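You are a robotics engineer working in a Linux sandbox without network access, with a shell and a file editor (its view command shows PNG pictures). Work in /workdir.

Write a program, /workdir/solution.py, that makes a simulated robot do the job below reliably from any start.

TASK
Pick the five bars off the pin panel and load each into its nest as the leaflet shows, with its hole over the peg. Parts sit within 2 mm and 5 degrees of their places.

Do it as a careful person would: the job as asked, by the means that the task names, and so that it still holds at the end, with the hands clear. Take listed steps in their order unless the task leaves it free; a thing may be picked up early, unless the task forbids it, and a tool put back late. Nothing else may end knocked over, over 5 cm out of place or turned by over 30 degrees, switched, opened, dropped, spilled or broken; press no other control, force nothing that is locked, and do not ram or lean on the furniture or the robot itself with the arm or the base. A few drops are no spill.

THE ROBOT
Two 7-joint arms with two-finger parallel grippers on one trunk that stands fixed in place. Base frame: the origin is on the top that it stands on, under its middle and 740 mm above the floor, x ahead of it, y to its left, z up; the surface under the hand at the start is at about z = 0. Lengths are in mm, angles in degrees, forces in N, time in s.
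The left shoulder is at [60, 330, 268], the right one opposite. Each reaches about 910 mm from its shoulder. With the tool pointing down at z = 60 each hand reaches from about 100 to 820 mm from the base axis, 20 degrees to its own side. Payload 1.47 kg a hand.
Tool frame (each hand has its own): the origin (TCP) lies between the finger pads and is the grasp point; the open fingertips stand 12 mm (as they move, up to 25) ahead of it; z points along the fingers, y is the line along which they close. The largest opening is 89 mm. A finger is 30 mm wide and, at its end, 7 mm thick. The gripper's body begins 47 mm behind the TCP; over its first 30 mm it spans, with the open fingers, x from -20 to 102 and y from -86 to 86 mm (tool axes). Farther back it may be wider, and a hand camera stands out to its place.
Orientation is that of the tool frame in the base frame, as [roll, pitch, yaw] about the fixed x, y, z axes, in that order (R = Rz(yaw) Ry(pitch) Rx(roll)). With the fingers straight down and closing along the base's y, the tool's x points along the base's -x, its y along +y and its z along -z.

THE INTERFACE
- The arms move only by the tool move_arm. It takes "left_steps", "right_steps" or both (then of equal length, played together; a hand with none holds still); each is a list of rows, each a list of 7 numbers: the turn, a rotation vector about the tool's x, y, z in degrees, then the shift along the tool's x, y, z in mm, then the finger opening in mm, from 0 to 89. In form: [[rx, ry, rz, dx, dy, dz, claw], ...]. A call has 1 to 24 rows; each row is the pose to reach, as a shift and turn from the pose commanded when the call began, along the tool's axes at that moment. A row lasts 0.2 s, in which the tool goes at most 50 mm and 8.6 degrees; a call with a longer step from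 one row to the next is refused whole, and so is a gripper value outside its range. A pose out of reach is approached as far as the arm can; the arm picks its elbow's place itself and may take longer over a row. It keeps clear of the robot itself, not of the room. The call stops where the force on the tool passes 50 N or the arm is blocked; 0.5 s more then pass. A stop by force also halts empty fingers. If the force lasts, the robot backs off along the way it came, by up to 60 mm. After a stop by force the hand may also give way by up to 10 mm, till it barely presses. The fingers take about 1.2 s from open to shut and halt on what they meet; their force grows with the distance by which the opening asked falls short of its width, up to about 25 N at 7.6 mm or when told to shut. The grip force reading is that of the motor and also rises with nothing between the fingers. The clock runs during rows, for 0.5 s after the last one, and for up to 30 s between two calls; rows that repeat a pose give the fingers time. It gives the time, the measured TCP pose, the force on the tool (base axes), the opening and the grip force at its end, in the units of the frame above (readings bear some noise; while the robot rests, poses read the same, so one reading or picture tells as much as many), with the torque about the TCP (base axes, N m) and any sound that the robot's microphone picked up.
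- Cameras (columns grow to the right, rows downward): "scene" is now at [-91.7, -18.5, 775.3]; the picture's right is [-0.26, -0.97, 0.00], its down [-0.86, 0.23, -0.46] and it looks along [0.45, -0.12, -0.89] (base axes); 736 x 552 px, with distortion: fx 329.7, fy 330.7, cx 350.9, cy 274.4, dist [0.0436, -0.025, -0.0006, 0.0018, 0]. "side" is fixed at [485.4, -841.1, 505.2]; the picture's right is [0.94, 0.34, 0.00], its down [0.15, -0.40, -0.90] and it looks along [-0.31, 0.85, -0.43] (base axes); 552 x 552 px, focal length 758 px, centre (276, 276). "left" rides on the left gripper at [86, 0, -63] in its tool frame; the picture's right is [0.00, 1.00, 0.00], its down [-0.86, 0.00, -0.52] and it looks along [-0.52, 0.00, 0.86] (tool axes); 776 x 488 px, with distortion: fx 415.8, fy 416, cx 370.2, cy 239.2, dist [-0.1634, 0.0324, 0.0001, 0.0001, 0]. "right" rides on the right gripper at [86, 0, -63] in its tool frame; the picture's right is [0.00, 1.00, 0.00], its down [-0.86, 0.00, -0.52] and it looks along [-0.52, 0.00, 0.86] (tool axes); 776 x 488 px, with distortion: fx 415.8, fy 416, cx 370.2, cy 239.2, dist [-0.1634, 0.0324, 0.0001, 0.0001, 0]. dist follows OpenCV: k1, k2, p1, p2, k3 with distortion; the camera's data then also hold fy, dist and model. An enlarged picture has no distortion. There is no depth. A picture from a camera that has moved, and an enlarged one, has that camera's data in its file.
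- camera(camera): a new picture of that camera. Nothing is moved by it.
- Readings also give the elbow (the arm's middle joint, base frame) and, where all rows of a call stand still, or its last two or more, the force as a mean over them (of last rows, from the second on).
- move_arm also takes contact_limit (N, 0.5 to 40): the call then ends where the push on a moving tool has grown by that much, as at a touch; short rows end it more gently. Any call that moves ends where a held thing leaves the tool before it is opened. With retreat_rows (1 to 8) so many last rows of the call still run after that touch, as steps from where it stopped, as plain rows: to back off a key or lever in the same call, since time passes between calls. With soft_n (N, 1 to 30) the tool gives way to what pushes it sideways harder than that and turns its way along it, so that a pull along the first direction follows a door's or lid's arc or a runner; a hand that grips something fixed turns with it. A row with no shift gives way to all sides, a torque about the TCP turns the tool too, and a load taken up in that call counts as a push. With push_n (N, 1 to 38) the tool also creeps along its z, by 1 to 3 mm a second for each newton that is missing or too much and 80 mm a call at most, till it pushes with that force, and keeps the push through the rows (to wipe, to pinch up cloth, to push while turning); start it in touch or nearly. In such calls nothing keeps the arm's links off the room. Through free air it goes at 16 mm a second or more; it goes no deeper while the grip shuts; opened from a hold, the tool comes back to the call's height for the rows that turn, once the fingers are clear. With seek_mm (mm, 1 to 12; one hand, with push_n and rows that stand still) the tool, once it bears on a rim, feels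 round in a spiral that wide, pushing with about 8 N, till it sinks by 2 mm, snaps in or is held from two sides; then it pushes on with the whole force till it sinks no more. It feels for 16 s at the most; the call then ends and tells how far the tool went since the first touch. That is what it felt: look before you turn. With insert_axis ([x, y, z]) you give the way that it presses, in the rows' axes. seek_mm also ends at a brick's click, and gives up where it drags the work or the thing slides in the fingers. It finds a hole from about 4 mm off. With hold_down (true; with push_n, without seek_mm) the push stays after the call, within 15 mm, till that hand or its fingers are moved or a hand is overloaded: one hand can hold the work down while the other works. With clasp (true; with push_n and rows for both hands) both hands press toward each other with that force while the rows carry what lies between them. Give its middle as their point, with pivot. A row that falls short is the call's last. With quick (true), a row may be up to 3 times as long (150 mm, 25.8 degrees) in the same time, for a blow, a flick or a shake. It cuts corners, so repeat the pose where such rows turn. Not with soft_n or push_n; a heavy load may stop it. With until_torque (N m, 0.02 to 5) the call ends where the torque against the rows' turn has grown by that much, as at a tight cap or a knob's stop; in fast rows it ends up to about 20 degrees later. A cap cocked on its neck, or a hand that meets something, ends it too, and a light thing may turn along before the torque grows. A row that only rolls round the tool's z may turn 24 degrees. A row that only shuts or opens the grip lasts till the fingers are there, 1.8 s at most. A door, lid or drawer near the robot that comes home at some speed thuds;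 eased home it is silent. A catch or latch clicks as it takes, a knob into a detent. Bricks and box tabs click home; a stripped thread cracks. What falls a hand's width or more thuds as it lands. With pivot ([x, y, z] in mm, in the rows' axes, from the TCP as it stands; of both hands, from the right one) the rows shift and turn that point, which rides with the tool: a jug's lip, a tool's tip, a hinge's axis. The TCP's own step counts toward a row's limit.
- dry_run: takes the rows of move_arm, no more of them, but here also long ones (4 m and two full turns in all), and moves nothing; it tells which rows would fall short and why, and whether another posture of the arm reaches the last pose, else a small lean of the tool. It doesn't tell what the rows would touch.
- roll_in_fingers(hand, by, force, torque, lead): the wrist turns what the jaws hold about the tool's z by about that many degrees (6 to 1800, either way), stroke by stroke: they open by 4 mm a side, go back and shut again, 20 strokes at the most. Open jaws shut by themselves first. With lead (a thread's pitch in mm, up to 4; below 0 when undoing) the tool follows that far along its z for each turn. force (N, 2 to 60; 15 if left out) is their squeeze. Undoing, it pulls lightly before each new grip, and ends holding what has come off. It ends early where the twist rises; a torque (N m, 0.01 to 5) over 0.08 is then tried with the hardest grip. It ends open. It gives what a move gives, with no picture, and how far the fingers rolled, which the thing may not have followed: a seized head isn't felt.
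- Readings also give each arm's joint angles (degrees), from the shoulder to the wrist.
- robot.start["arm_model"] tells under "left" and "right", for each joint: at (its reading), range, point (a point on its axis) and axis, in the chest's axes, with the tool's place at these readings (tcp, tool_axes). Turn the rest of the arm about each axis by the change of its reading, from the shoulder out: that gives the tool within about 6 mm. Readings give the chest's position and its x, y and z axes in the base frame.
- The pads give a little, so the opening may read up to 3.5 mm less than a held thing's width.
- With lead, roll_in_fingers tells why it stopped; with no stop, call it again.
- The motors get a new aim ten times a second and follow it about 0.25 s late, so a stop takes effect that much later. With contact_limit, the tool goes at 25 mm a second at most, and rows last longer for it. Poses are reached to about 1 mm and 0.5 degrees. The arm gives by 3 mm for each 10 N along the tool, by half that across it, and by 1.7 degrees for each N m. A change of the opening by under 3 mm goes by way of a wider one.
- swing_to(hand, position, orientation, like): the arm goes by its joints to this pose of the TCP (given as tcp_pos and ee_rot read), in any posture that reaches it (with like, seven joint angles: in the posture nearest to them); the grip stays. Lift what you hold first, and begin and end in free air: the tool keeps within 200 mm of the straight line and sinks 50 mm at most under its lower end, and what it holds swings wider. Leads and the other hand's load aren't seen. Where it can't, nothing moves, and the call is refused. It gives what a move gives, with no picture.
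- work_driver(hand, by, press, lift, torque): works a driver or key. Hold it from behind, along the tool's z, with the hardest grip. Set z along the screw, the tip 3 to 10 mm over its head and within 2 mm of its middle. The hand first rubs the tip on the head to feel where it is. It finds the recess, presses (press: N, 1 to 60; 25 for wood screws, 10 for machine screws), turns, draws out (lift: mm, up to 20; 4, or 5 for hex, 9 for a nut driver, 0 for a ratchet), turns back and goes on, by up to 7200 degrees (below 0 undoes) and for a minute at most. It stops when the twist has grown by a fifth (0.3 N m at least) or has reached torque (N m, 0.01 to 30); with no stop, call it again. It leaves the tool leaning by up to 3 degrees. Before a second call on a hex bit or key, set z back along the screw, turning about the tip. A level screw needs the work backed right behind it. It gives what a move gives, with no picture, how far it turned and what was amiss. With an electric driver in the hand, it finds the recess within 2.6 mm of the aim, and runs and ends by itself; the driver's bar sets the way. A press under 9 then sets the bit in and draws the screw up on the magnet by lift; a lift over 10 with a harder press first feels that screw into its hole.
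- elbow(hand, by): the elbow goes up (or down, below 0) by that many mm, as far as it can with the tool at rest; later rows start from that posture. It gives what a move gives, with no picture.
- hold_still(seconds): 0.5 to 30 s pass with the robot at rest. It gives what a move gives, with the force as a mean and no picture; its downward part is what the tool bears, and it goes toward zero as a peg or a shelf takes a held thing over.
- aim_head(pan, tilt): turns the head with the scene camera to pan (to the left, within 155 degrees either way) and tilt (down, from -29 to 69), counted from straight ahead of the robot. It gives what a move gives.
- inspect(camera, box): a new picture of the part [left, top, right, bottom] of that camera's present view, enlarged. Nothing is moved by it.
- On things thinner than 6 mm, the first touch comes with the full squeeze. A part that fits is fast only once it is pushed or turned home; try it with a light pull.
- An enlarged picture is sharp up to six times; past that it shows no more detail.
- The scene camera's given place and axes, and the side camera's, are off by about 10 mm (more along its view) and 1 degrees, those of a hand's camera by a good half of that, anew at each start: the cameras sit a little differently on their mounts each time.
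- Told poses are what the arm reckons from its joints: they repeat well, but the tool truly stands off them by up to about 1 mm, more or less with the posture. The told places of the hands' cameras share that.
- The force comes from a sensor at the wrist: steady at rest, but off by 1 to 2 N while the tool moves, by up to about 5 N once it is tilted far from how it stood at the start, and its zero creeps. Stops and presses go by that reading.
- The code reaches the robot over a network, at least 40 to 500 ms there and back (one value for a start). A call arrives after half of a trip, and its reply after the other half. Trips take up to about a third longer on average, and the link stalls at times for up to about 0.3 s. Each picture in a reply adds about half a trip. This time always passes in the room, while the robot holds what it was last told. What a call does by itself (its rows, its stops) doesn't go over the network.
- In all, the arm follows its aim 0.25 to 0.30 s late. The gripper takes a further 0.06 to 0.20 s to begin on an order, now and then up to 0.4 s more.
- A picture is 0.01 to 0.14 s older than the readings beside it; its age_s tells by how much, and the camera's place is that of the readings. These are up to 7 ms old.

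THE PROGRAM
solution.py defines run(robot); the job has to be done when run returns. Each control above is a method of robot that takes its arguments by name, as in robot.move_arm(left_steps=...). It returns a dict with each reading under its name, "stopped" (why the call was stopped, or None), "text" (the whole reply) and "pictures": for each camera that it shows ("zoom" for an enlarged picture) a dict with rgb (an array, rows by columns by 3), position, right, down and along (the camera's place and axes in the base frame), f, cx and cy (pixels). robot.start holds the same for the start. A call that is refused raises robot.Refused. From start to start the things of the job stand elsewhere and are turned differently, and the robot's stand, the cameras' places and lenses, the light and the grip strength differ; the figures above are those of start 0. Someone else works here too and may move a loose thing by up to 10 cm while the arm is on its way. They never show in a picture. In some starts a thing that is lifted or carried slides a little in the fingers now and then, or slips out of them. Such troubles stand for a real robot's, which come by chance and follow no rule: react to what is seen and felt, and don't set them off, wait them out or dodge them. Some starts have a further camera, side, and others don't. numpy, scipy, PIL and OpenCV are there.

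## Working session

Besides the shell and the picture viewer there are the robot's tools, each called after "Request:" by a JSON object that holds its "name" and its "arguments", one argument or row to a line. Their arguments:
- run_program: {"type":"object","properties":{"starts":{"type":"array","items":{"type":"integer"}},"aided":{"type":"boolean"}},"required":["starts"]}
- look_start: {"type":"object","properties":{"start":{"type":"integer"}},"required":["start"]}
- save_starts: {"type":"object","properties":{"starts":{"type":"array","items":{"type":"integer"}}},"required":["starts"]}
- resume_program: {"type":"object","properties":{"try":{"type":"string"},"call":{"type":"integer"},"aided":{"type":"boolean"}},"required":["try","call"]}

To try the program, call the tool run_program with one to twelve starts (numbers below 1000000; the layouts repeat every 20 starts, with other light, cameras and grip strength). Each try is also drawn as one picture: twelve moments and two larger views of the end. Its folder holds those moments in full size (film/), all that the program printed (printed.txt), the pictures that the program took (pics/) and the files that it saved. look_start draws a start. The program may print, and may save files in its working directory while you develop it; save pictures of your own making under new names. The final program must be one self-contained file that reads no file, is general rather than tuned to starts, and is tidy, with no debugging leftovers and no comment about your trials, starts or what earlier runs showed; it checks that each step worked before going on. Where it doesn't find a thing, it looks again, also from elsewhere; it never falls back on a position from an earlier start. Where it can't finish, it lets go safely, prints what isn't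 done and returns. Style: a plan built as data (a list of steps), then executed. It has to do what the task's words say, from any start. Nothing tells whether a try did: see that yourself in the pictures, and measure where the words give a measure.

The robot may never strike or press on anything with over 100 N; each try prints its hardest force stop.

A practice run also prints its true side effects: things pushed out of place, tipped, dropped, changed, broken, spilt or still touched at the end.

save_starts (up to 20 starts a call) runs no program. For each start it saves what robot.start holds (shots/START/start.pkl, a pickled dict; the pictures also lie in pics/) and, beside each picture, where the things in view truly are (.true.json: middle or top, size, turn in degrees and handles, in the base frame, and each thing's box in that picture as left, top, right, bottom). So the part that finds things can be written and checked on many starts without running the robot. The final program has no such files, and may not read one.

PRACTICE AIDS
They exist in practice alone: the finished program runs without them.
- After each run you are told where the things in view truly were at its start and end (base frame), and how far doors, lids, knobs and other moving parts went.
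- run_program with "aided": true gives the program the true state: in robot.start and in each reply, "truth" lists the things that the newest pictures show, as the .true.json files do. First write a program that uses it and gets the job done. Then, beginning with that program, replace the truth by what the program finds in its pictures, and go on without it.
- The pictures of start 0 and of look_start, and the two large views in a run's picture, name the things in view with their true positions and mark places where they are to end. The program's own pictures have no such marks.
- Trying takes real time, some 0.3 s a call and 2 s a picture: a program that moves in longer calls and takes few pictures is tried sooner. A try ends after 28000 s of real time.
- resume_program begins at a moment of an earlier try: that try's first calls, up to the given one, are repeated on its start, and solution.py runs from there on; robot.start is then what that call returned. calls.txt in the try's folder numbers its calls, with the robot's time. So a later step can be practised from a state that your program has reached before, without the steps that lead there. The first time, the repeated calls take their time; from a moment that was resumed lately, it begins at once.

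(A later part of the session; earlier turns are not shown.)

```bash
cd /workdir; cat src/70_job.py
```

```text
# ---------------------------------------------------------------- the job

CARRY_HEIGHT, CLEAR_HEIGHT, OVER_LEAFLET, SWING_HEIGHT = 112.0, 220.0, 330.0, 360.0
GRIP_GATE, PLACE_GATE = 15.0, 11.5


class Job:
    def __init__(self, robot):
        self.robot = robot
        self.arm, self.spare = Arm(robot, "right"), Arm(robot, "left")
        self.bench = Bench()
        self.nests, self.last_seen, self.leaflet_view = None, {}, None
        self.held, self.gripped, self.in_hand = None, None, None

    # -- looking

    def look(self, box=None, calibrating=False):
        """A picture of the hand camera, tied to the marks that it shows."""
        if box is None:
            picture = self.robot.camera(camera="right")["pictures"]["right"]
        else:
            picture = self.robot.inspect(camera="right", box=[int(v) for v in box])["pictures"]["zoom"]
        view = View(picture)
        view.tool = view.told @ np.linalg.inv(CAMERA)
        view.tool[:3, 3] = self.arm.pose[:3, 3]
        view.pose = view.tool @ self.bench.mount
        view.mask_fingers(self.bench.mount, self.arm.gap)
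        self.bench.tie(view, calibrating)
        return view

    def viewpoint(self, target, yaw, slant, distance):
        """Tool pose that shows the target clear of the fingers, along a line slant off the vertical."""
        pose = self.arm.eased(pointing_down(target, yaw, 20 - slant))
        for _ in range(2):
            in_view = put(pose @ CAMERA, distance * unit(np.array([0, -0.2, 1])))
            pose = self.arm.eased(frame(target - in_view) @ pose)
        return pose

    def look_at(self, target, yaw, slant, distance, **how):
        """Go where the target can be seen and take a picture; None if no such place is in reach."""
        for more_slant, farther in ((0, 0), (0, 50), (12, 50), (-12, 100)):
            pose = self.viewpoint(target, yaw, slant + more_slant, distance + farther)
            if self.is_free([pose]) and self.travel(pose):
                return self.look(**how)
        return None

    # -- travelling

    def is_free(self, poses):
        opening = max(self.arm.gap, self.arm.opening)
        points = np.r_[hand_hull(opening), finger_ends(opening)]
        if self.held:
            points = np.r_[points, put(self.in_hand, BAR_HULL)]
        if "leaflet" not in self.bench.parts:
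            return min(put(pose, points)[:, 2].min() for pose in poses) > SHEET_HEIGHT + 10
        return self.bench.headroom(poses, points, 6, self.held).min() > 4

    def routes(self, goal):
        """Ways to a pose: up, across with a turn, and down; the low and direct ones first."""
        start = self.arm.aim
        lowest = CARRY_HEIGHT if "leaflet" in self.bench.parts else OVER_LEAFLET
        middle = self.bench.parts["panel"][:3, 3] if "panel" in self.bench.parts else start[:3, 3]
        turn = self.arm.turn_to(goal)
        for floor in (lowest, lowest + 70, OVER_LEAFLET + 20):
            top, over = (raised(pose, max(0, floor - pose[2, 3])) for pose in (start, goal))
            ways = [[(over, turn)]]
            if abs(turn) > 40:
                for spot in (top[:3, 3], (*middle[:2], floor), over[:3, 3]):
                    before, after = top.copy(), over.copy()
                    before[:3, 3] = after[:3, 3] = spot
                    ways.append([(before, 0), (after, turn), (over, 0)])
                ways.insert(1, ways.pop(0))
            for way in ways:
                across = [top]
                for pose, by in way:
                    if np.linalg.norm(between(across[-1], pose)) > 0.01 or by:
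                        across += arc(across[-1], pose, by)
                across = [self.arm.eased(pose, WRIST_ROOM_ON_THE_WAY, min(1, k / 3, (len(across) - 1 - k) / 3))
                          for k, pose in enumerate(across)]
                if self.is_free(across):
                    yield across[int(floor <= start[2, 3]):] + [goal] * int(floor > goal[2, 3] or len(across) == 1)

    def follow(self, route):
        """Go along a route, each leg after a dry run of it."""
        rows = in_rows(self.arm.aim, route, 29, 6.8)
        for first in range(0, len(rows), 23):
            self.arm.raise_elbow()
            if not self.arm.reaches(rows[first:first + 23]):
                raise OutOfReach("the way is out of reach")
            self.go(rows[first:first + 23])

    def travel(self, goal, may_unwind=True):
        """Go to a pose by a clear route; where the arm cannot go on, by the next one. False if none is left."""
        for tried in range(8):
            for route in islice(self.routes(goal), tried, tried + 1):
                with suppress(OutOfReach):
                    self.follow(route)
                    return True
        return may_unwind and self.arm.is_easy(goal[None], True)[0] and self.unwind(goal) and self.travel(goal, False)

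    def hover(self, tool, height):
        """Go to a place over a pose. False unless the arm can come down to that pose from there."""
        if not self.travel(backed_off(tool, height)):
            return False
        self.arm.raise_elbow()
        return self.arm.reaches(in_rows(self.arm.aim, [tool], 20))

    def go(self, poses, **options):
        """Move through poses. With a contact limit, tells whether a touch ended the move."""
        stop = self.arm.move(poses, **options)
        if self.held and self.arm.gap < 2.4:
            self.lose()
        if stop and not ("contact_limit" in options and "as much as was asked" in stop):
            raise Setback(stop)
        return bool(stop)

    def rise(self, height=CARRY_HEIGHT):
        if self.arm.aim[2, 3] < height - 1:
            self.go([raised(self.arm.aim, height - self.arm.aim[2, 3])], step=12)

    def close_in(self, tool, view):
        """Bring the tool truly to a pose, by how far off it reads in this view.

        The joints stick a little, but alike whenever they come the same way. So the tool always
        comes from above, and does so again with its aim corrected until it is there.
        """
        arm, wanted = self.arm, tool @ np.linalg.inv(small(view.slack))
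        for _ in range(4):
            miss = between(wanted, arm.pose)
            if np.linalg.norm(miss[:2]) < 0.35 and abs(miss[2]) < 1 and np.linalg.norm(miss[3:]) < 0.9:
                break
            self.go([backed_off(wanted, 7), backed_off(wanted, 3), wanted], step=9)
            arm.trim()
        return wanted

    def lower(self, gate, by, limit):
        """Go straight down from a pose until something is touched. Returns how far down the tool came."""
        goal = frame(gate[:3, 3] - self.arm.aim[:3, 3]) @ self.arm.aim
        self.go([backed_off(goal, -by)], step=1.0, contact_limit=limit)
        return np.linalg.norm((gate - self.arm.pose)[:3, 3])

    # -- steps of the survey

    def find_panel(self):
        """Find the pin panel roughly with the head camera, turning the head if it is not in view."""
        self.bench, picture = Bench(), self.robot.start["pictures"]["scene"]
        for pan in (None, 0, -40, 40, -80, 80):
            if pan is not None:
                self.robot.aim_head(pan=pan, tilt=62)
                picture = self.robot.camera(camera="scene")["pictures"]["scene"]
            panel = find_parts(View(picture)).get("panel")
            if panel is not None:
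                self.bench.parts["panel"] = panel
                return
        raise Setback("the pin panel is not in view")

    def make_room(self):
        """Turn the mast's bracket square to the panel and park the left hand high and aside."""
        panel, spare = self.bench.parts["panel"], self.spare
        self.bench.head_pan = float(np.clip(heading(panel), -150, 150))
        self.robot.aim_head(pan=self.bench.head_pan, tilt=62)
        spots = [spare.base + (300 * np.cos(a), 300 * np.sin(a), 0) for a in np.radians(np.arange(30, -70, -5))]
        depth = max(300, local(panel, spare.aim[:3, 3])[0])
        spot = next((p for p in spots if local(panel, p)[0] < depth), spots[-1])
        lifted = raised(spare.aim, max(0, OVER_LEAFLET + 30 - spare.aim[2, 3]))
        parked = spare.aim.copy()
        parked[:3, 3] = (*spot[:2], 470)
        spare.move([lifted, parked], step=40)
        if spare.pose[2, 3] < OVER_LEAFLET:
            raise Setback("the left hand is still in the way")

    def unwind(self, pose):
        """Swing to a pose high over the bench, which leaves the arm in its plain elbow-up posture."""
        self.go([raised(self.arm.aim, max(0, SWING_HEIGHT - self.arm.aim[2, 3]))])
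        return self.arm.swing(raised(pose, max(0, SWING_HEIGHT - pose[2, 3])))

    def overview(self):
        """From above the leaflet's height, find the panel, the fixture and the leaflet."""
        bench, arm = self.bench, self.arm
        panel = bench.parts.pop("panel")
        arm.opening = WIDE_OPEN
        for x, y, lean in ((60, -150, 15), (60, -280, 15), (60, 0, 12), (120, -170, 5), (110, -400, 20), (60, 200, 12)):
            pose = arm.eased(arm.untwisted(pointing_down(put(panel, (x, y, SWING_HEIGHT)), heading(panel), lean)))
            if not (self.travel(pose) if bench.survey else self.unwind(pose)):
                continue
            view = self.look()
            for name, pose in find_parts(view).items():
                if is_new(name, pose, bench.parts):
                    bench.parts[name] = pose
            bench.tie(view, calibrating=True)
            if len(bench.parts) == len(PARTS):
                return
        missing = [name for name in PARTS if name not in bench.parts]
        bench.parts.setdefault("panel", panel)
        raise Setback("not found: " + ", ".join(missing))

    def read_leaflet(self):
        """Read from the leaflet's drawing which bar belongs in which nest."""
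        bench, arm = self.bench, self.arm
        for x, y, lean in ((20, -70, 4), (0, -130, 0), (40, -10, 8)):
            leaflet = bench.parts["leaflet"]
            if not self.travel(arm.eased(arm.untwisted(pointing_down(put(leaflet, (x, y, SWING_HEIGHT)), heading(leaflet), lean)))):
                continue
            view = self.look()
            bench.parts["leaflet"] = find_parts(view).get("leaflet", leaflet)
            if not bench.fit_leaflet(view):
                continue
            drawing = view.pixels(put(bench.parts["leaflet"] @ SHEET, lattice([0, 120], [0, -205], [0])))
            zoom = self.look(box=np.clip(np.r_[drawing.min(0), drawing.max(0)], 0, np.tile(view.size, 2)))
            zoom.pose = view.pose @ np.linalg.inv(view.told) @ zoom.told
            self.nests, self.leaflet_view = bench.read_plan(zoom), view
            if self.nests:
                bench.survey.append(view)
                return
        raise Setback("the leaflet could not be read")

    def calibrate(self):
        """See panel and fixture from both sides, which fixes their poses and the camera's mount."""
        bench = self.bench
        self.arm.opening = 22
        for name, side, y, slant in (("panel", 0, 0, 2), ("fixture", 0, 0, 4), ("fixture", 180, 0, 26),
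                                     ("panel", 180, -55, 24), ("panel", 180, 55, 14)):
            part = bench.parts[name]
            place = put(part, (-10, y, 30)), heading(part) + side, slant, 225
            if abs(self.arm.twist(self.viewpoint(*place))) < EASY_TWIST:
                self.look_at(*place, calibrating=True)
        if not (bench.spans("panel") and bench.spans("fixture")):
            raise Setback("the marks on the panel and the fixture could not be confirmed")
        bench.fit_leaflet(self.leaflet_view)

    def find_bars(self):
        """Find the five bars in the survey's pictures of the panel."""
        bench = self.bench
        panel = bench.parts["panel"]
        views = [view for view in bench.survey if view.pose[2, 3] < SWING_HEIGHT and view.shows(put(panel, [[0, 0, 30]]))[0]]
        grey = put(panel, PANEL.light)
        bench.white = np.median(np.concatenate([view.colours(grey)[view.shows(grey)] for view in views]), axis=0)
        bench.find_bars(views, panel[:3, 3], 170, list(LOOKS))
        for colour in LOOKS:
            self.last_seen[colour] = bench.bars.get(colour, panel)[:3, 3]

    # -- keeping track of the bars

    def missing(self):
        return [colour for colour in LOOKS if colour not in self.bench.bars]

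    def forget(self, colour):
        self.last_seen[colour] = self.bench.bars.pop(colour)[:3, 3]

    def lose(self):
        colour, self.held = self.held, None
        self.last_seen[colour] = self.arm.pose[:3, 3]
        raise Setback(f"the {colour} bar has left the fingers")

    def look_over(self, spot, distance, ways):
        """Pictures of a spot, for each way as (shift aside, turn from the arm's easiest yaw, slant)."""
        yaw = self.arm.bearing(frame(spot)) + 180
        views = [self.look_at(put(frame(spot, yaw), (0, aside, 0)), yaw + turn, slant, distance) for aside, turn, slant in ways]
        return [view for view in views if view]

    def search(self, colour):
        """Look for a bar where it was last, then ever farther from there. What is found gets a closer look."""
        bench, last = self.bench, np.r_[self.last_seen[colour][:2], 25]
        grid = put(bench.parts["panel"], lattice([-10, 130, -140], np.arange(-605, 300, 170), [25]))
        self.arm.opening = WIDE_OPEN
        for spot in [last, *sorted(grid, key=lambda spot: np.linalg.norm(spot - last))]:
            if bench.heights(spot[None])[0] > 100:
                continue
            views = self.look_over(spot, 240, ((-45, 0, 24), (45, 0, 12)))
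            bench.find_bars(views, spot, 125, self.missing())
            if colour in bench.bars and not (bench.bars[colour][2, 2] > 0.999 and shows_hole(views, bench.bars[colour])):
                spot = bench.bars.pop(colour)[:3, 3]
                views += self.look_over(spot, 175, ((0, 45, 26), (0, -45, 26)))
                bench.find_bars(views, spot, 30, [colour])
            if colour in bench.bars:
                print('   found', colour, bench.bars[colour][:3, 3], Rotation.from_matrix(bench.bars[colour][:3, :3]).as_euler('xyz', degrees=True))
                return
        raise Blocked(f"the {colour} bar is not to be seen")

    def refit(self, colour, views):
        """Measure a bar afresh where it is thought to be. False if it does not show there."""
        bar = self.bench.bars[colour]
        bar = track_bar(views, bar @ HALF_TURN if hole_evidence(views, bar) < -0.8 else bar)
        print('   refit', colour, between(self.bench.bars[colour], bar), round(support(views, bar, IS_SIDE), 2), round(support(views, bar, ~IS_SIDE, 2), 2), round(hole_miss(views, bar), 2))
        if is_there(views, bar):
            self.bench.bars[colour] = bar
        return is_there(views, bar)

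    def look_in_hand(self):
        """Measure how the bar sits between the fingers. Returns the picture of the surroundings."""
        view = self.look()
        whole = view.from_tool(self.bench.mount)
        corners = whole.pixels(put(self.in_hand, BAR_HULL))
        zoom = self.look(box=np.clip(np.r_[corners.min(0) - 35, corners.max(0) + 35], 0, np.tile(view.size, 2)))
        near = [whole, zoom.from_tool(self.bench.mount)]
        self.in_hand = fit_held_bar(near, self.gripped, self.in_hand)
        slid = np.abs(between(self.gripped, self.in_hand))
        print('   hand', self.held, between(self.gripped, self.in_hand), round(support(near, self.in_hand, ~IS_SIDE, 2), 2), len(view.sightings))
        if support(near, self.in_hand, ~IS_SIDE, 2) < 0.65 or slid[2] > 7.5 or slid[4] > 15:
            raise Setback(f"the {self.held} bar has slid too far in the fingers")
        return view

    def is_seated(self, colour):
        if colour not in self.bench.bars:
            return False
        off = between(self.bench.nest(self.nests[colour]), self.bench.bars[colour])
        return np.all(np.abs(off) < (3, 1.8, 2, 8, 3, 3))

    # -- handling

    def planner(self, colour):
        return Planner(self.bench, self.arm, colour, self.bench.nest(self.nests[colour]))

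    def give_up(self, tool, reach, why):
        """End a step, and keep the planner from tool poses within reach of this one."""
        self.bench.spoilt.append((tool, reach))
        raise Setback(why)

    def pick(self, colour, transfer):
        """Take a bar, measuring it twice on the way down."""
        bench, arm = self.bench, self.arm
        print('  pick', colour, 'z', round(bench.bars[colour][2, 3], 1), 'tip', put(transfer.grasp, [0, 0, 24.7]), 'lean', round(np.degrees(np.arcsin(transfer.grasp[0, 2]))), transfer.opening, 'to', None if transfer.goal is None else transfer.goal[:3, 3])
        arm.opening, planned = transfer.opening, bench.bars[colour]
        if not self.hover(planned @ transfer.grasp, 58):
            self.give_up(planned @ transfer.grasp, 25, f"the {colour} bar is out of reach this way")
        views = []
        for _ in range(2):
            views.append(self.look())
            if not self.refit(colour, views) and transfer.goal is not None:
                self.forget(colour)
                self.give_up(planned @ transfer.grasp, 2, f"the {colour} bar is not where it was")
            tool = bench.bars[colour] @ transfer.grasp
            if np.abs(between(planned, bench.bars[colour])).max() > 20 or not self.planner(colour).is_clear(tool[None], arm.opening, 0.3)[0]:
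                raise Setback(f"the {colour} bar does not lie as it seemed")
            gate = self.close_in(backed_off(tool, GRIP_GATE), views[-1])
        if self.lower(gate, GRIP_GATE, 5) < GRIP_GATE - 1.5:
            for other in [other for other, bar in bench.bars.items() if np.linalg.norm((bar - tool)[:2, 3]) < 80]:
                self.forget(other)
            self.give_up(tool, 4, f"the fingers met something beside the {colour} bar")
        arm.grip(0)
        off = between(np.linalg.inv(transfer.grasp), np.linalg.inv(arm.pose @ small(views[-1].slack)) @ bench.bars[colour])
        print('   grip', off, arm.gap)
        self.forget(colour)
        if not (3.5 if transfer.goal is None else 10.5) < arm.gap < 14.5:
            self.give_up(tool, 4, f"the fingers closed to {arm.gap} mm on the {colour} bar")
        self.held, self.gripped = colour, np.linalg.inv(transfer.grasp) @ small(off * (1, 0, 1, 0, 1, 0))
        self.in_hand = self.gripped
        if self.go([backed_off(arm.aim, 4), backed_off(arm.aim, 10), backed_off(arm.aim, 18)], step=3, contact_limit=12):
            self.held = None
            self.give_up(tool, 10, f"the {colour} bar does not come free")
        self.rise()

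    def tool_for(self, goal):
        """The tool's pose when the held bar is at a goal."""
        return goal @ np.linalg.inv(self.in_hand)

    def room_to_let_go(self, goal):
        """The widest opening with which the fingers can let the held bar go at a goal."""
        for opening in (*OPENINGS, 16.5):
            if self.planner(self.held).is_clear(self.tool_for(goal)[None], opening, 0.2)[0]:
                return opening
        raise Setback(f"the {self.held} bar sits too far off in the fingers")

    def place(self, goal):
        """Lower the held bar into a nest or a cradle, and let it go once it is down."""
        arm, colour = self.arm, self.held
        if not self.hover(self.tool_for(goal), 42):
            self.give_up(self.tool_for(goal), 25, f"the place for the {colour} bar is out of reach this way")
        view = self.look_in_hand()
        for nudge in (0, 0, 1.3, -1.3):
            above = raised(goal @ frame((nudge, 0, 0)), PLACE_GATE)
            for _ in range(3):
                self.room_to_let_go(goal)
                tool = self.tool_for(above)
                self.close_in(tool, view)
                view = self.look_in_hand()
                if np.linalg.norm(between(tool, self.tool_for(above))) < 1.5:
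                    break
            opening, gate = self.room_to_let_go(goal), self.close_in(self.tool_for(above), view)
            down = self.lower(gate, PLACE_GATE + 2.5, 7)
            print('   down', round(down - PLACE_GATE, 1), between(gate, arm.pose))
            if down > PLACE_GATE - 3.2:
                self.let_go(goal, opening)
                return
            self.go([raised(arm.aim, down + 3)], step=4)
        raise Setback(f"the {colour} bar does not go down into its place")

    def let_go(self, expected, opening):
        """Open, rise, and measure where the bar has come to lie."""
        colour, self.held = self.held, None
        self.bench.bars[colour] = expected
        self.arm.grip(opening)
        self.go([raised(self.arm.aim, 16)], step=4)
        self.rise(self.arm.aim[2, 3] + 34)
        if not self.refit(colour, [self.look()]):
            self.forget(colour)
            raise Setback(f"the {colour} bar does not lie where it was put")

    def set_aside(self):
        """Set the held bar down by touch on a bare spot of the bench, so that it comes to lie flat."""
        arm, colour = self.arm, self.held
        self.rise()
        tool = next((tool for tool in islice(self.planner(colour).bare_spots(self.in_hand), 0, 60, 7) if self.hover(tool, 40)), None)
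        depth = arm.aim[2, 3] - 10 if tool is None else 45
        print('   aside', None if tool is None else (tool @ self.in_hand)[:3, 3], arm.aim[:3, 2])
        if not self.go([backed_off(arm.aim, -depth)], step=1.5, contact_limit=5):
            raise Setback(f"the {colour} bar found nothing to lie on")
        self.last_seen[colour], self.held = (arm.pose @ self.in_hand)[:3, 3], None
        self.go([raised(arm.aim, 1 + 6 * abs(arm.aim[2, 1]))])
        arm.grip(arm.gap + 10)
        self.go([arm.aim @ frame((0, 0, -24))], step=4)

    def drag(self, colour):
        """Slide a bar that the fingers have no room at, by pressing lightly on it with their closed tips."""
        arm, drag = self.arm, self.planner(colour).drag(self.bench.bars[colour])
        if drag is None:
            raise Blocked(f"the fingers have no room at the {colour} bar")
        tool, shift = drag
        print('  drag', colour, self.bench.bars[colour][:3, 3], shift)
        arm.opening = 0
        if not self.hover(tool, 50):
            self.give_up(tool, 25, f"the {colour} bar is out of reach this way")
        gate = self.close_in(backed_off(tool, GRIP_GATE), self.look())
        self.forget(colour)
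        self.bench.spoilt.append((tool, 3))
        if self.lower(gate, GRIP_GATE + 4, 3) > GRIP_GATE + 3:
            raise Setback(f"the {colour} bar is not under the fingers")
        self.last_seen[colour] = self.last_seen[colour] + shift
        with suppress(OutOfReach):
            self.go([frame(shift) @ arm.aim], step=3, push_n=5)
        arm.aim = arm.pose

    def free_hand(self):
        """Leave the hand empty, open and raised."""
        if self.held:
            self.set_aside()
        if 0 == self.arm.opening < self.arm.gap - 2:
            self.arm.grip(self.arm.gap + 6)
        self.rise()

    # -- steps of the loading

    def load(self, colour):
        """Bring a bar into its nest; by way of a cradle or the bench if it cannot be gripped well where it lies."""
        planner = self.planner(colour)
        for _ in range(12):
            try:
                self.free_hand()
                if colour not in self.bench.bars:
                    self.search(colour)
                if self.is_seated(colour):
                    return
                if self.bench.headroom([planner.nest], BAR_HULL, 0, colour)[0] < -2:
                    raise Blocked("another bar lies in the way")
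                bar = self.bench.bars[colour]
                transfer = planner.firm_transfer(bar) or planner.loose_transfer(bar)
                if transfer is None:
                    self.drag(colour)
                    continue
                self.pick(colour, transfer)
                if transfer.goal is not None:
                    self.place(transfer.goal)
            except Blocked:
                raise
            except Setback as setback:
                print(f"{setback}; trying again")
        if not self.is_seated(colour):
            raise Setback("it failed too often")

    def check_nests(self):
        """See from two places that each loaded bar is still in its nest, with its hole round the peg."""
        self.free_hand()
        self.arm.opening, fixture = WIDE_OPEN, self.bench.parts["fixture"]
        views = [view for y in (-40, 40) if (view := self.look_at(put(fixture, (0, y, NEST_FLOOR)), heading(fixture), 14, 200))]
        if not views:
            raise Setback("the fixture cannot be looked at")
        for colour in filter(self.is_seated, LOOKS):
            nest = self.bench.nest(self.nests[colour])
            print('   check', colour, round(hole_miss(views, nest), 2), round(support(views, self.bench.bars[colour], IS_SIDE), 2), round(support(views, nest, IS_SIDE), 2))
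            if hole_miss(views, nest) > 2 or support(views, self.bench.bars[colour], IS_SIDE) < 0.5:
                self.forget(colour)

    def withdraw(self):
        self.free_hand()
        self.rise(CLEAR_HEIGHT)

    def unloaded(self):
        """The bars that are not in their nests: the missing ones first, then those that lie highest."""
        heights = {colour: bar[2, 3] for colour, bar in self.bench.bars.items()}
        return sorted((colour for colour in LOOKS if not self.is_seated(colour)), key=lambda colour: -heights.get(colour, np.inf))
```

```bash
cd /workdir; cat src/80_plan.py dev/tail_rec.py dev/drop.py dev/build.sh dev/ed.py; sed -n 270,282p src/40_bars.py
```

```text
# ---------------------------------------------------------------- the plan

# A step that is needed by the ones after it ends its plan if it fails.
Step = namedtuple("Step", "what action arguments needed")

SURVEY = [
    Step("find the pin panel", Job.find_panel, (), True),
    Step("make room for the right hand", Job.make_room, (), True),
    Step("find the fixture and the leaflet", Job.overview, (), True),
    Step("read the leaflet", Job.read_leaflet, (), True),
    Step("measure the panel and the fixture", Job.calibrate, (), True),
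    Step("find the bars", Job.find_bars, (), True),
]
CLOSING = [Step("take the hand clear", Job.withdraw, (), True)]
SURVEY_ROUNDS, LOADING_ROUNDS = 3, 4


def loading_plan(job):
    """A step for each bar that is not in its nest, and a check of all the nests."""
    return [Step(f"load the {colour} bar into nest {job.nests[colour] + 1}", Job.load, (colour,), False)
            for colour in job.unloaded()] + [Step("check the nests", Job.check_nests, (), True)]


def carry_out(job, plan):
    """Do the steps in their order. Returns whether the plan's end was reached."""
    for step in plan:
        try:
            step.action(job, *step.arguments)
        except (Setback, job.robot.Refused) as trouble:
            print(f"could not {step.what}: {trouble}")
            if step.needed:
                return False
    return True


def run(robot):
    job, checked = Job(robot), False
    if any(carry_out(job, SURVEY) for _ in range(SURVEY_ROUNDS)):
        for _ in range(LOADING_ROUNDS):
            checked = carry_out(job, loading_plan(job))
            if checked and not job.unloaded():
                break
    carry_out(job, CLOSING)
    for colour in job.unloaded():
        print(f"NOT DONE: the {colour} bar is not in its nest")
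    if not job.unloaded():
        print("all five bars are in their nests" + ("" if checked else ", but they could not be checked at the end"))


import pickle as _pk
_JOBS = []; MAX_CALLS = globals().get('MAX_CALLS', 1200)
_init = Job.__init__
def _new(self, robot): _JOBS.append(self); _init(self, robot)
Job.__init__ = _new
class _Rec:
    def __init__(s, r): s._r = r; s.start = r.start; s.Refused = r.Refused; s.log = [('start', {}, s._pack(r.start))]; s.nd = 0
    def _pack(s, o):
        o = dict(o)
        o['pictures'] = {k: {**p, 'rgb': cv2.imencode('.png', p['rgb'])[1]} for k, p in o.get('pictures', {}).items()}
        if _JOBS and hasattr(_JOBS[0], 'bench'):
            b = _JOBS[0].bench; o['bench'] = dict(parts=dict(b.parts), bars=dict(b.bars), mount=b.mount_error.copy(), held=getattr(_JOBS[0], 'held', None), in_hand=getattr(_JOBS[0], 'in_hand', None))
        return o
    def __getattr__(s, n):
        def f(**kw):
            if len(s.log) > MAX_CALLS: raise SystemExit('dev: too many calls')
            try: o = getattr(s._r, n)(**kw)
            except s.Refused as e:
                s.log.append((n, kw, str(e))); print('   [refused]', n, str(e)[:150]); raise
            s.log.append((n, kw, s._pack(o)))
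            if n == 'dry_run' and 'every row' not in o['text']:
                s.nd += 1
                if s.nd < 3: print('   [dry %d]' % (len(s.log) - 1), o['text'][o['text'].find('('):][:110].replace('(1 is at the shoulder)',''))
            elif n != 'dry_run': s.nd = 0
            if o.get('stopped') and 'as much as was asked' not in o['stopped']: print('   [stop %d]' % (len(s.log) - 1), o['stopped'][:200])
            return o
        return f
_run = run
def run(robot):
    global _R
    _R = r = _Rec(robot)
    np.set_printoptions(precision=2, suppress=True, linewidth=170)
    try: _run(r)
    except SystemExit as e: print(e)
    finally:
        r.log.append(('end', {}, r._pack({})))
        _pk.dump(r.log, open('log.pkl', 'wb'))


# ---- dev: deliberate drops
DROPS_PER_BAR = 2
class _Dropper:
    def __init__(s, r):
        s._r = r; s.start = r.start; s.Refused = r.Refused; s.left = None; s.count = {}
        s.rng = np.random.default_rng(int(abs(r.start['right_tcp_pos'][0] * 1000 + r.start['pictures']['scene']['rgb'].sum())))
    def __getattr__(s, n): return getattr(s._r, n)
    def move_arm(s, **kw):
        job = _JOBS[0]; c = job.held
        if not c or 'right_steps' not in kw: s.left = None; return s._r.move_arm(**kw)
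        if s.left is None: s.left = int(s.rng.uniform(3, 62)) if s.count.get(c, 0) < DROPS_PER_BAR else 10 ** 6
        rows = kw['right_steps']
        if s.left >= len(rows) or 'contact_limit' in kw: s.left = max(0, s.left - len(rows)); return s._r.move_arm(**kw)
        k = s.left; s.left = None; s.count[c] = s.count.get(c, 0) + 1
        s._r.move_arm(right_steps=rows[:k] + [r[:6] + [19] for r in rows[k:k + 3]])
        o = dict(s._r.move_arm(right_steps=[[0] * 7]))
        print('DROP', c, o['right_tcp_pos']); o['stopped'] = 'dropped on purpose'
        return o
_run0 = run
def run(robot): _run0(_Dropper(robot))
cd /workdir && cat src/[0-9]*.py $EXTRA dev/tail_rec.py > solution.py && python -c "import ast;ast.parse(open(\"solution.py\").read())"
def sub(path,a,b):
    path='/workdir/src/'+path
    s=open(path).read(); assert s.count(a)==1,(path,a,s.count(a)); open(path,'w').write(s.replace(a,b))
        up = np.sign(local(bar, view.pose[:3, 3])[2]) * BAR_HALF[2]
        grids = [plane(bar @ frame((x, 0, up)), 4, 4, 0.5) for x in (HOLE_X, -HOLE_X)]
        patches = [cv2.GaussianBlur(view.colours(grid), (0, 0), 1.2)[view.shows(grid)] for grid in grids]
        if min(map(len, patches)) > 150:
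            hole, plain = (patch.var(0).sum() + 2 for patch in patches)
            ratios.append(0.5 * np.log(hole / plain))
    return np.mean(ratios) if ratios else 0.0


def hole_miss(views, bar):
    """How far from the hole's place the plainest ring lies, in the worst of the views that show the place."""
    misses = []
    for view in views:
```

```bash
cd /workdir; sh dev/build.sh; wc -l solution.py; ls; ls tries 2>/dev/null | tail -5
```

```text
1765 solution.py
dev
pics
runs
shots
solution.py
src
start0
```

Request:
{"name": "run_program", "arguments": {
  "starts": [110,100]
}}

```text
start 110: the program ran to its end; ended at 438 s after 320 calls; force stops 0; side effects: none; picture: runs/020_start110/film.png
truly, at the start (base frame, mm): drilled brass bar middle [203.0, 0.0, 27.0], turned 86.0 degrees; drilled black bar middle [205.0, 95.0, 34.0], turned -90.0 degrees; drilled blue bar middle [198.0, -120.0, 27.0], turned -82.0 degrees; drilled steel bar middle [192.0, 55.0, 27.0], turned 85.0 degrees; drilled red bar middle [190.0, -50.0, 27.0], turned 92.0 degrees; leaflet middle [411.0, -251.0, 133.0], turned -103.0 degrees
truly, at the end (base frame, mm): drilled brass bar middle [208.0, -255.0, 49.0], turned -90.0 degrees; drilled black bar middle [208.0, -315.0, 49.0], turned -90.0 degrees; drilled blue bar middle [208.0, -375.0, 49.0], turned -90.0 degrees; drilled steel bar middle [208.0, -435.0, 49.0], turned -90.0 degrees; drilled red bar middle [208.0, -495.0, 49.0], turned -90.0 degrees; leaflet middle [411.0, -251.0, 133.0], turned -103.0 degrees
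ed [ 0.09  0.17 -2.25  0.25  0.51  0.04] 1.0 10
   hand red [ 0.06  0.08 -2.26  0.04  0.45 -0.19] 1.0 7
   down 0.4 [-0.13  0.42 11.92 -0.09  0.02  0.08]
   refit red [-0.03  0.22  0.03  0.   -0.09  0.04] 0.99 0.81 0.56
  pick brass z 26.8 tip [ 0.  0. -2.] lean 0 22.0 to [205.91  34.33  33.92]
   refit brass [-0.01 -0.12 -0.01 -0.   -0.04  0.02] 1.0 1.0 0.25
   refit brass [ 0.02 -0.15 -0.02 -0.   -0.09  0.07] 1.0 1.0 0.25
   grip [-0.55 -0.32 -0.14 -0.22 -0.14  0.02] 12.8
   hand brass [ 0.14  0.21  0.95 -0.27  0.6  -0.28] 1.0 6
   hand brass [ 0.07  0.13  0.68  0.17 -0.02 -0.  ] 1.0 5
   down -0.4 [-0.18  0.4  11.14  0.04 -0.08 -0.09]
   refit brass [ 0.81  0.48  0.03  0.   -0.14 -0.08] 1.0 1.0 0.0
  pick brass z 33.9 tip [ 1.5  0.  -1.2] lean -9 22.0 to [ 208.67 -255.74   49.12]
   refit brass [ 0.29  0.03 -0.    0.    0.04  0.  ] 1.0 0.92 0.0
   refit brass [ 0.1   0.04 -0.04  0.    0.04  0.01] 1.0 0.96 0.25
   grip [-0.24 -0.28 -0.11  0.03  0.01  0.12] 12.8
   hand brass [ 0.13 -0.23  0.04  0.11 -0.28 -0.03] 0.89 7
   hand brass [-0.02 -0.16 -0.15  0.36 -0.01 -0.18] 0.96 6
   down 0.0 [ 1.76 -0.24 11.39  0.54 -0.04  0.03]
   refit brass [ 0.16  0.35  0.01  0.   -0.04 -0.08] 1.0 0.91 0.0
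  pick steel z 26.8 tip [-9.  0. -2.] lean 0 22.0 to [200.97  94.34  33.92]
   refit steel [-0.36  0.97 -0.03 -0.01  0.07 -0.47] 1.0 0.98 0.0
   refit steel [ 0.01 -0.03 -0.03 -0.01 -0.07 -0.04] 1.0 0.99 0.25
   grip [ 0.23  0.34 -0.46  0.03 -0.16  0.12] 12.8
   hand steel [ 0.08  0.01 -0.1  -0.14 -0.09 -0.32] 1.0 4
   hand steel [ 0.01  0.19 -0.1   0.15 -0.18 -0.22] 1.0 2
   down 0.3 [ 0.16 -0.96 11.73 -0.2  -0.06 -0.52]
   refit steel [-0.35 -0.85 -0.02 -0.    0.04  0.62] 0.96 1.0 0.35
  pick steel z 33.9 tip [-1.5  0.  -7. ] lean -9 22.0 to [ 208.27 -435.74   49.12]
   refit steel [-0.04 -0.05 -0.04 -0.    0.12 -0.17] 1.0 1.0 0.0
   refit steel [ 0.07  0.02 -0.01 -0.01  0.03 -0.02] 0.89 1.0 0.25
   grip [-0.14 -0.26 -0.35  0.04  0.1  -0.11] 12.8
   [dry 295] (row 23: the arm would meet the robot's body; short by 0.0 mm and 6.0 degrees; another posture of the arm reac
   hand steel [ 0.05  0.07  0.31  0.03  0.31 -0.16] 1.0 10
   hand steel [ 0.1   0.09  0.22 -0.18  0.26 -0.09] 1.0 10
   down -0.7 [-1.71 -0.38 10.61 -0.09 -0.15 -0.21]
   refit steel [ 0.38 -0.27  0.04 -0.   -0.12  0.02] 1.0 1.0 0.0
   check red 1.03 1.0 1.0
   check brass 0.71 0.97 1.0
   check blue 0.0 1.0 1.0
   check black 0.5 0.95 0.9
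   check steel 0.5 0.99 0.99
all five bars are in their nests

start 100: the program ran to its end; ended at 435 s after 292 calls; force stops 0; side effects: none; picture: runs/020_start100/film.png
truly, at the start (base frame, mm): drilled brass bar middle [209.0, 98.0, 27.0], turned 87.0 degrees; drilled black bar middle [205.0, 195.0, 34.0], turned -90.0 degrees; drilled blue bar middle [205.0, -45.0, 34.0], turned -90.0 degrees; drilled steel bar middle [205.0, 135.0, 34.0], turned 90.0 degrees; drilled red bar middle [201.0, 37.0, 27.0], turned 90.0 degrees; leaflet middle [521.0, -167.0, 133.0], turned -96.0 degrees
truly, at the end (base frame, mm): drilled brass bar middle [209.0, -155.0, 49.0], turned -90.0 degrees; drilled black bar middle [208.0, -214.0, 49.0], turned -90.0 degrees; drilled blue bar middle [209.0, -275.0, 49.0], turned -90.0 degrees; drilled steel bar middle [208.0, -335.0, 49.0], turned -90.0 degrees; drilled red bar middle [208.0, -395.0, 49.0], turned -90.0 degrees; leaflet middle [521.0, -167.0, 133.0], turned -96.0 degrees
5
   refit red [-0.02  0.05 -0.02 -0.02  0.02  0.04] 1.0 1.0 0.25
   grip [-0.43 -0.28 -1.01  0.12 -0.04 -0.1 ] 12.9
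   [stop 161] stopped in row 22 (right hand): the held thing left the tool; the commanded pose is now the measured one
the red bar has left the fingers; trying again
   found red [202.05  37.25  26.99] [  0.03  -0.04 -77.4 ]
  pick red z 27.0 tip [-10.5   0.   -2. ] lean 0 22.0 to [200.14  75.33  34.  ]
   refit red [-0.19  0.01 -0.02  0.    0.01 -0.  ] 1.0 1.0 0.25
   refit red [ 0.01  0.   -0.02 -0.    0.01 -0.01] 0.57 0.6 2.02
the red bar is not where it was; trying again
   found red [215.75  87.79  26.97] [  0.02   0.03 -88.2 ]
  pick red z 27.0 tip [-21.    0.    4.2] lean -24 20.0 to None
   refit red [-0.12  0.02 -0.01  0.   -0.02 -0.01] 1.0 1.0 0.25
   refit red [ 0.13  0.02  0.    0.   -0.04  0.  ] 1.0 1.0 0.35
   grip [ 0.17  0.57 -0.77  0.02 -0.02 -0.05] 13.3
the red bar has left the fingers; trying again
   found red [190.4   93.17  26.96] [  0.02  -0.08 -92.91]
  pick red z 27.0 tip [-15.    0.    4.2] lean -24 20.0 to None
   refit red [-0.18 -0.12  0.01 -0.   -0.05 -0.19] 1.0 1.0 0.0
   refit red [ 0.14 -0.14 -0.03 -0.01  0.06  0.04] 1.0 1.0 0.25
   grip [-0.18  0.18 -0.27  0.1   0.05 -0.04] 13.3
   aside [ 95.17 115.39   5.4 ] [ 0.    0.34 -0.94]
   found red [ 95.28 115.8    3.01] [  0.    -0.03 -89.85]
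  pick red z 3.0 tip [ 0.  0. -2.] lean 0 22.0 to [205.22 195.32  34.  ]
   refit red [-0.14  0.01  0.01 -0.   -0.02  0.06] 1.0 1.0 0.25
   refit red [-0.    0.08 -0.    0.    0.09 -0.06] 1.0 1.0 0.25
   grip [ 0.16 -0.15 -0.59  0.09  0.24 -0.15] 13.3
   hand red [ 0.17 -0.12  0.12 -0.24  0.11 -0.16] 1.0 4
   hand red [ 0.13 -0.13  0.11 -0.37 -0.01 -0.17] 1.0 3
   down 0.1 [-0.02 -0.02 11.63  0.18  0.02 -0.02]
   refit red [ 0.3  -0.08  0.02 -0.   -0.12 -0.05] 1.0 1.0 0.25
  pick red z 34.0 tip [ 0.   0.  -4.5] lean -12 22.0 to [ 207.68 -394.65   48.93]
   refit red [ 0.41 -0.02  0.01  0.    0.1   0.08] 1.0 1.0 0.0
   refit red [ 0.04 -0.01 -0.06 -0.    0.04  0.03] 1.0 0.97 0.35
   grip [-0.22 -0.15 -0.16 -0.09  0.12 -0.02] 12.9
   hand red [ 0.03  0.1  -1.62 -0.   -0.76 -0.11] 0.92 2
   hand red [ 0.    0.09 -1.65 -0.09 -0.74 -0.13] 0.93 2
   down -0.1 [ 2.5  -0.3  11.09  0.06 -0.   -0.22]
   refit red [-0.    0.22 -0.02  0.01 -0.01  0.4 ] 1.0 0.82 0.25
   check red 1.27 1.0 0.97
   check brass 0.25 1.0 1.0
   check blue 0.56 1.0 1.0
   check black 0.79 0.81 0.86
   check steel 0.35 1.0 1.0
all five bars are in their nests
```

```bash
cd /workdir; cat runs/020_start100/printed.txt | head -80
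```

```text
  pick blue z 34.0 tip [ 0.   0.  -4.5] lean -12 22.0 to [ 207.82 -274.65   48.93]
   refit blue [ 0.23 -0.18 -0.01 -0.   -0.1   0.03] 1.0 1.0 0.0
   refit blue [ 0.06  0.04 -0.06 -0.   -0.03 -0.01] 1.0 0.99 0.25
   grip [ 0.13 -0.13  0.27  0.02  0.07  0.02] 12.9
   hand blue [ 0.01  0.09 -0.12  0.32  0.05 -0.08] 0.92 5
   hand blue [ 0.02  0.08 -0.16  0.3   0.05 -0.09] 0.96 7
   down 0.1 [ 3.2  -0.07 11.2   0.08 -0.02 -0.04]
   refit blue [ 0.65  0.07  0.   -0.01 -0.03  0.05] 1.0 0.8 0.25
  pick black z 34.0 tip [ 0.  0. -7.] lean -6 22.0 to [ 207.89 -214.65   48.93]
   refit black [-0.19  0.12 -0.01 -0.    0.01  0.01] 0.81 1.0 0.25
   refit black [-0.04  0.02 -0.04 -0.   -0.01 -0.01] 0.85 1.0 0.25
   grip [ 0.32 -0.47  0.36 -0.14 -0.36 -0.06] 12.9
   hand black [ 0.23 -0.13  0.47 -0.62  0.53 -0.1 ] 1.0 15
   hand black [ 0.19 -0.16  0.5  -0.7   0.52 -0.09] 1.0 10
   down -0.7 [-1.16  0.5  10.73  0.06  0.24  0.02]
   refit black [ 0.28  0.51  0.03 -0.   -0.15  0.13] 0.77 0.84 0.5
  pick steel z 33.9 tip [ 0.   0.  -4.5] lean -15 22.0 to [ 207.75 -334.65   48.93]
   refit steel [ 0.23 -0.06  0.03 -0.    0.18  0.01] 1.0 1.0 0.25
   refit steel [ 0.06 -0.    0.   -0.01  0.02 -0.04] 1.0 0.98 0.25
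   grip [ 0.44 -0.32  0.27  0.01  0.04 -0.05] 12.9
   hand steel [ 0.03  0.09 -0.96 -0.13 -0.32 -0.  ] 0.89 4
   hand steel [ 0.04  0.09 -0.95  0.14 -0.35 -0.06] 0.88 4
   down -0.0 [ 3.33  0.48 10.99  0.46 -0.03 -0.06]
   refit steel [ 0.34 -0.23 -0.01 -0.   -0.03 -0.04] 1.0 0.83 0.0
  pick brass z 27.0 tip [ 0.  0. -2.] lean 0 22.0 to [ 207.95 -154.65   48.93]
   refit brass [-0.14  0.02 -0.   -0.01 -0.07  0.03] 1.0 1.0 0.0
   refit brass [-0.03  0.1  -0.01 -0.01 -0.03 -0.02] 1.0 1.0 0.25
   grip [-0.09  0.6  -0.05  0.17 -0.04 -0.02] 12.9
   hand brass [ 0.06 -0.08  0.14  0.15  0.02  0.06] 1.0 12
   hand brass [-0.01 -0.09  0.2   0.25  0.13  0.05] 1.0 8
   down -0.1 [-0.22  0.32 11.37 -0.29 -0.05  0.07]
   refit brass [ 0.16  0.32  0.05 -0.   -0.21 -0.27] 1.0 1.0 0.0
  pick red z 26.9 tip [ 0.  0. -2.] lean 0 22.0 to [205.14  75.32  34.  ]
   refit red [-0.13  0.1   0.01 -0.   -0.04 -0.06] 1.0 1.0 0.25
   refit red [-0.02  0.05 -0.02 -0.02  0.02  0.04] 1.0 1.0 0.25
   grip [-0.43 -0.28 -1.01  0.12 -0.04 -0.1 ] 12.9
   [stop 161] stopped in row 22 (right hand): the held thing left the tool; the commanded pose is now the measured one
the red bar has left the fingers; trying again
   found red [202.05  37.25  26.99] [  0.03  -0.04 -77.4 ]
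  pick red z 27.0 tip [-10.5   0.   -2. ] lean 0 22.0 to [200.14  75.33  34.  ]
   refit red [-0.19  0.01 -0.02  0.    0.01 -0.  ] 1.0 1.0 0.25
   refit red [ 0.01  0.   -0.02 -0.    0.01 -0.01] 0.57 0.6 2.02
the red bar is not where it was; trying again
   found red [215.75  87.79  26.97] [  0.02   0.03 -88.2 ]
  pick red z 27.0 tip [-21.    0.    4.2] lean -24 20.0 to None
   refit red [-0.12  0.02 -0.01  0.   -0.02 -0.01] 1.0 1.0 0.25
   refit red [ 0.13  0.02  0.    0.   -0.04  0.  ] 1.0 1.0 0.35
   grip [ 0.17  0.57 -0.77  0.02 -0.02 -0.05] 13.3
the red bar has left the fingers; trying again
   found red [190.4   93.17  26.96] [  0.02  -0.08 -92.91]
  pick red z 27.0 tip [-15.    0.    4.2] lean -24 20.0 to None
   refit red [-0.18 -0.12  0.01 -0.   -0.05 -0.19] 1.0 1.0 0.0
   refit red [ 0.14 -0.14 -0.03 -0.01  0.06  0.04] 1.0 1.0 0.25
   grip [-0.18  0.18 -0.27  0.1   0.05 -0.04] 13.3
   aside [ 95.17 115.39   5.4 ] [ 0.    0.34 -0.94]
   found red [ 95.28 115.8    3.01] [  0.    -0.03 -89.85]
  pick red z 3.0 tip [ 0.  0. -2.] lean 0 22.0 to [205.22 195.32  34.  ]
   refit red [-0.14  0.01  0.01 -0.   -0.02  0.06] 1.0 1.0 0.25
   refit red [-0.    0.08 -0.    0.    0.09 -0.06] 1.0 1.0 0.25
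   grip [ 0.16 -0.15 -0.59  0.09  0.24 -0.15] 13.3
   hand red [ 0.17 -0.12  0.12 -0.24  0.11 -0.16] 1.0 4
   hand red [ 0.13 -0.13  0.11 -0.37 -0.01 -0.17] 1.0 3
   down 0.1 [-0.02 -0.02 11.63  0.18  0.02 -0.02]
   refit red [ 0.3  -0.08  0.02 -0.   -0.12 -0.05] 1.0 1.0 0.25
  pick red z 34.0 tip [ 0.   0.  -4.5] lean -12 22.0 to [ 207.68 -394.65   48.93]
   refit red [ 0.41 -0.02  0.01  0.    0.1   0.08] 1.0 1.0 0.0
   refit red [ 0.04 -0.01 -0.06 -0.    0.04  0.03] 1.0 0.97 0.35
   grip [-0.22 -0.15 -0.16 -0.09  0.12 -0.02] 12.9
   hand red [ 0.03  0.1  -1.62 -0.   -0.76 -0.11] 0.92 2
   hand red [ 0.    0.09 -1.65 -0.09 -0.74 -0.13] 0.93 2
   down -0.1 [ 2.5  -0.3  11.09  0.06 -0.   -0.22]
   refit red [-0.    0.22 -0.02  0.01 -0.01  0.4 ] 1.0 0.82 0.25
   check red 1.27 1.0 0.97
   check brass 0.25 1.0 1.0
   check blue 0.56 1.0 1.0
   check black 0.79 0.81 0.86
   check steel 0.35 1.0 1.0
all five bars are in their nests
```

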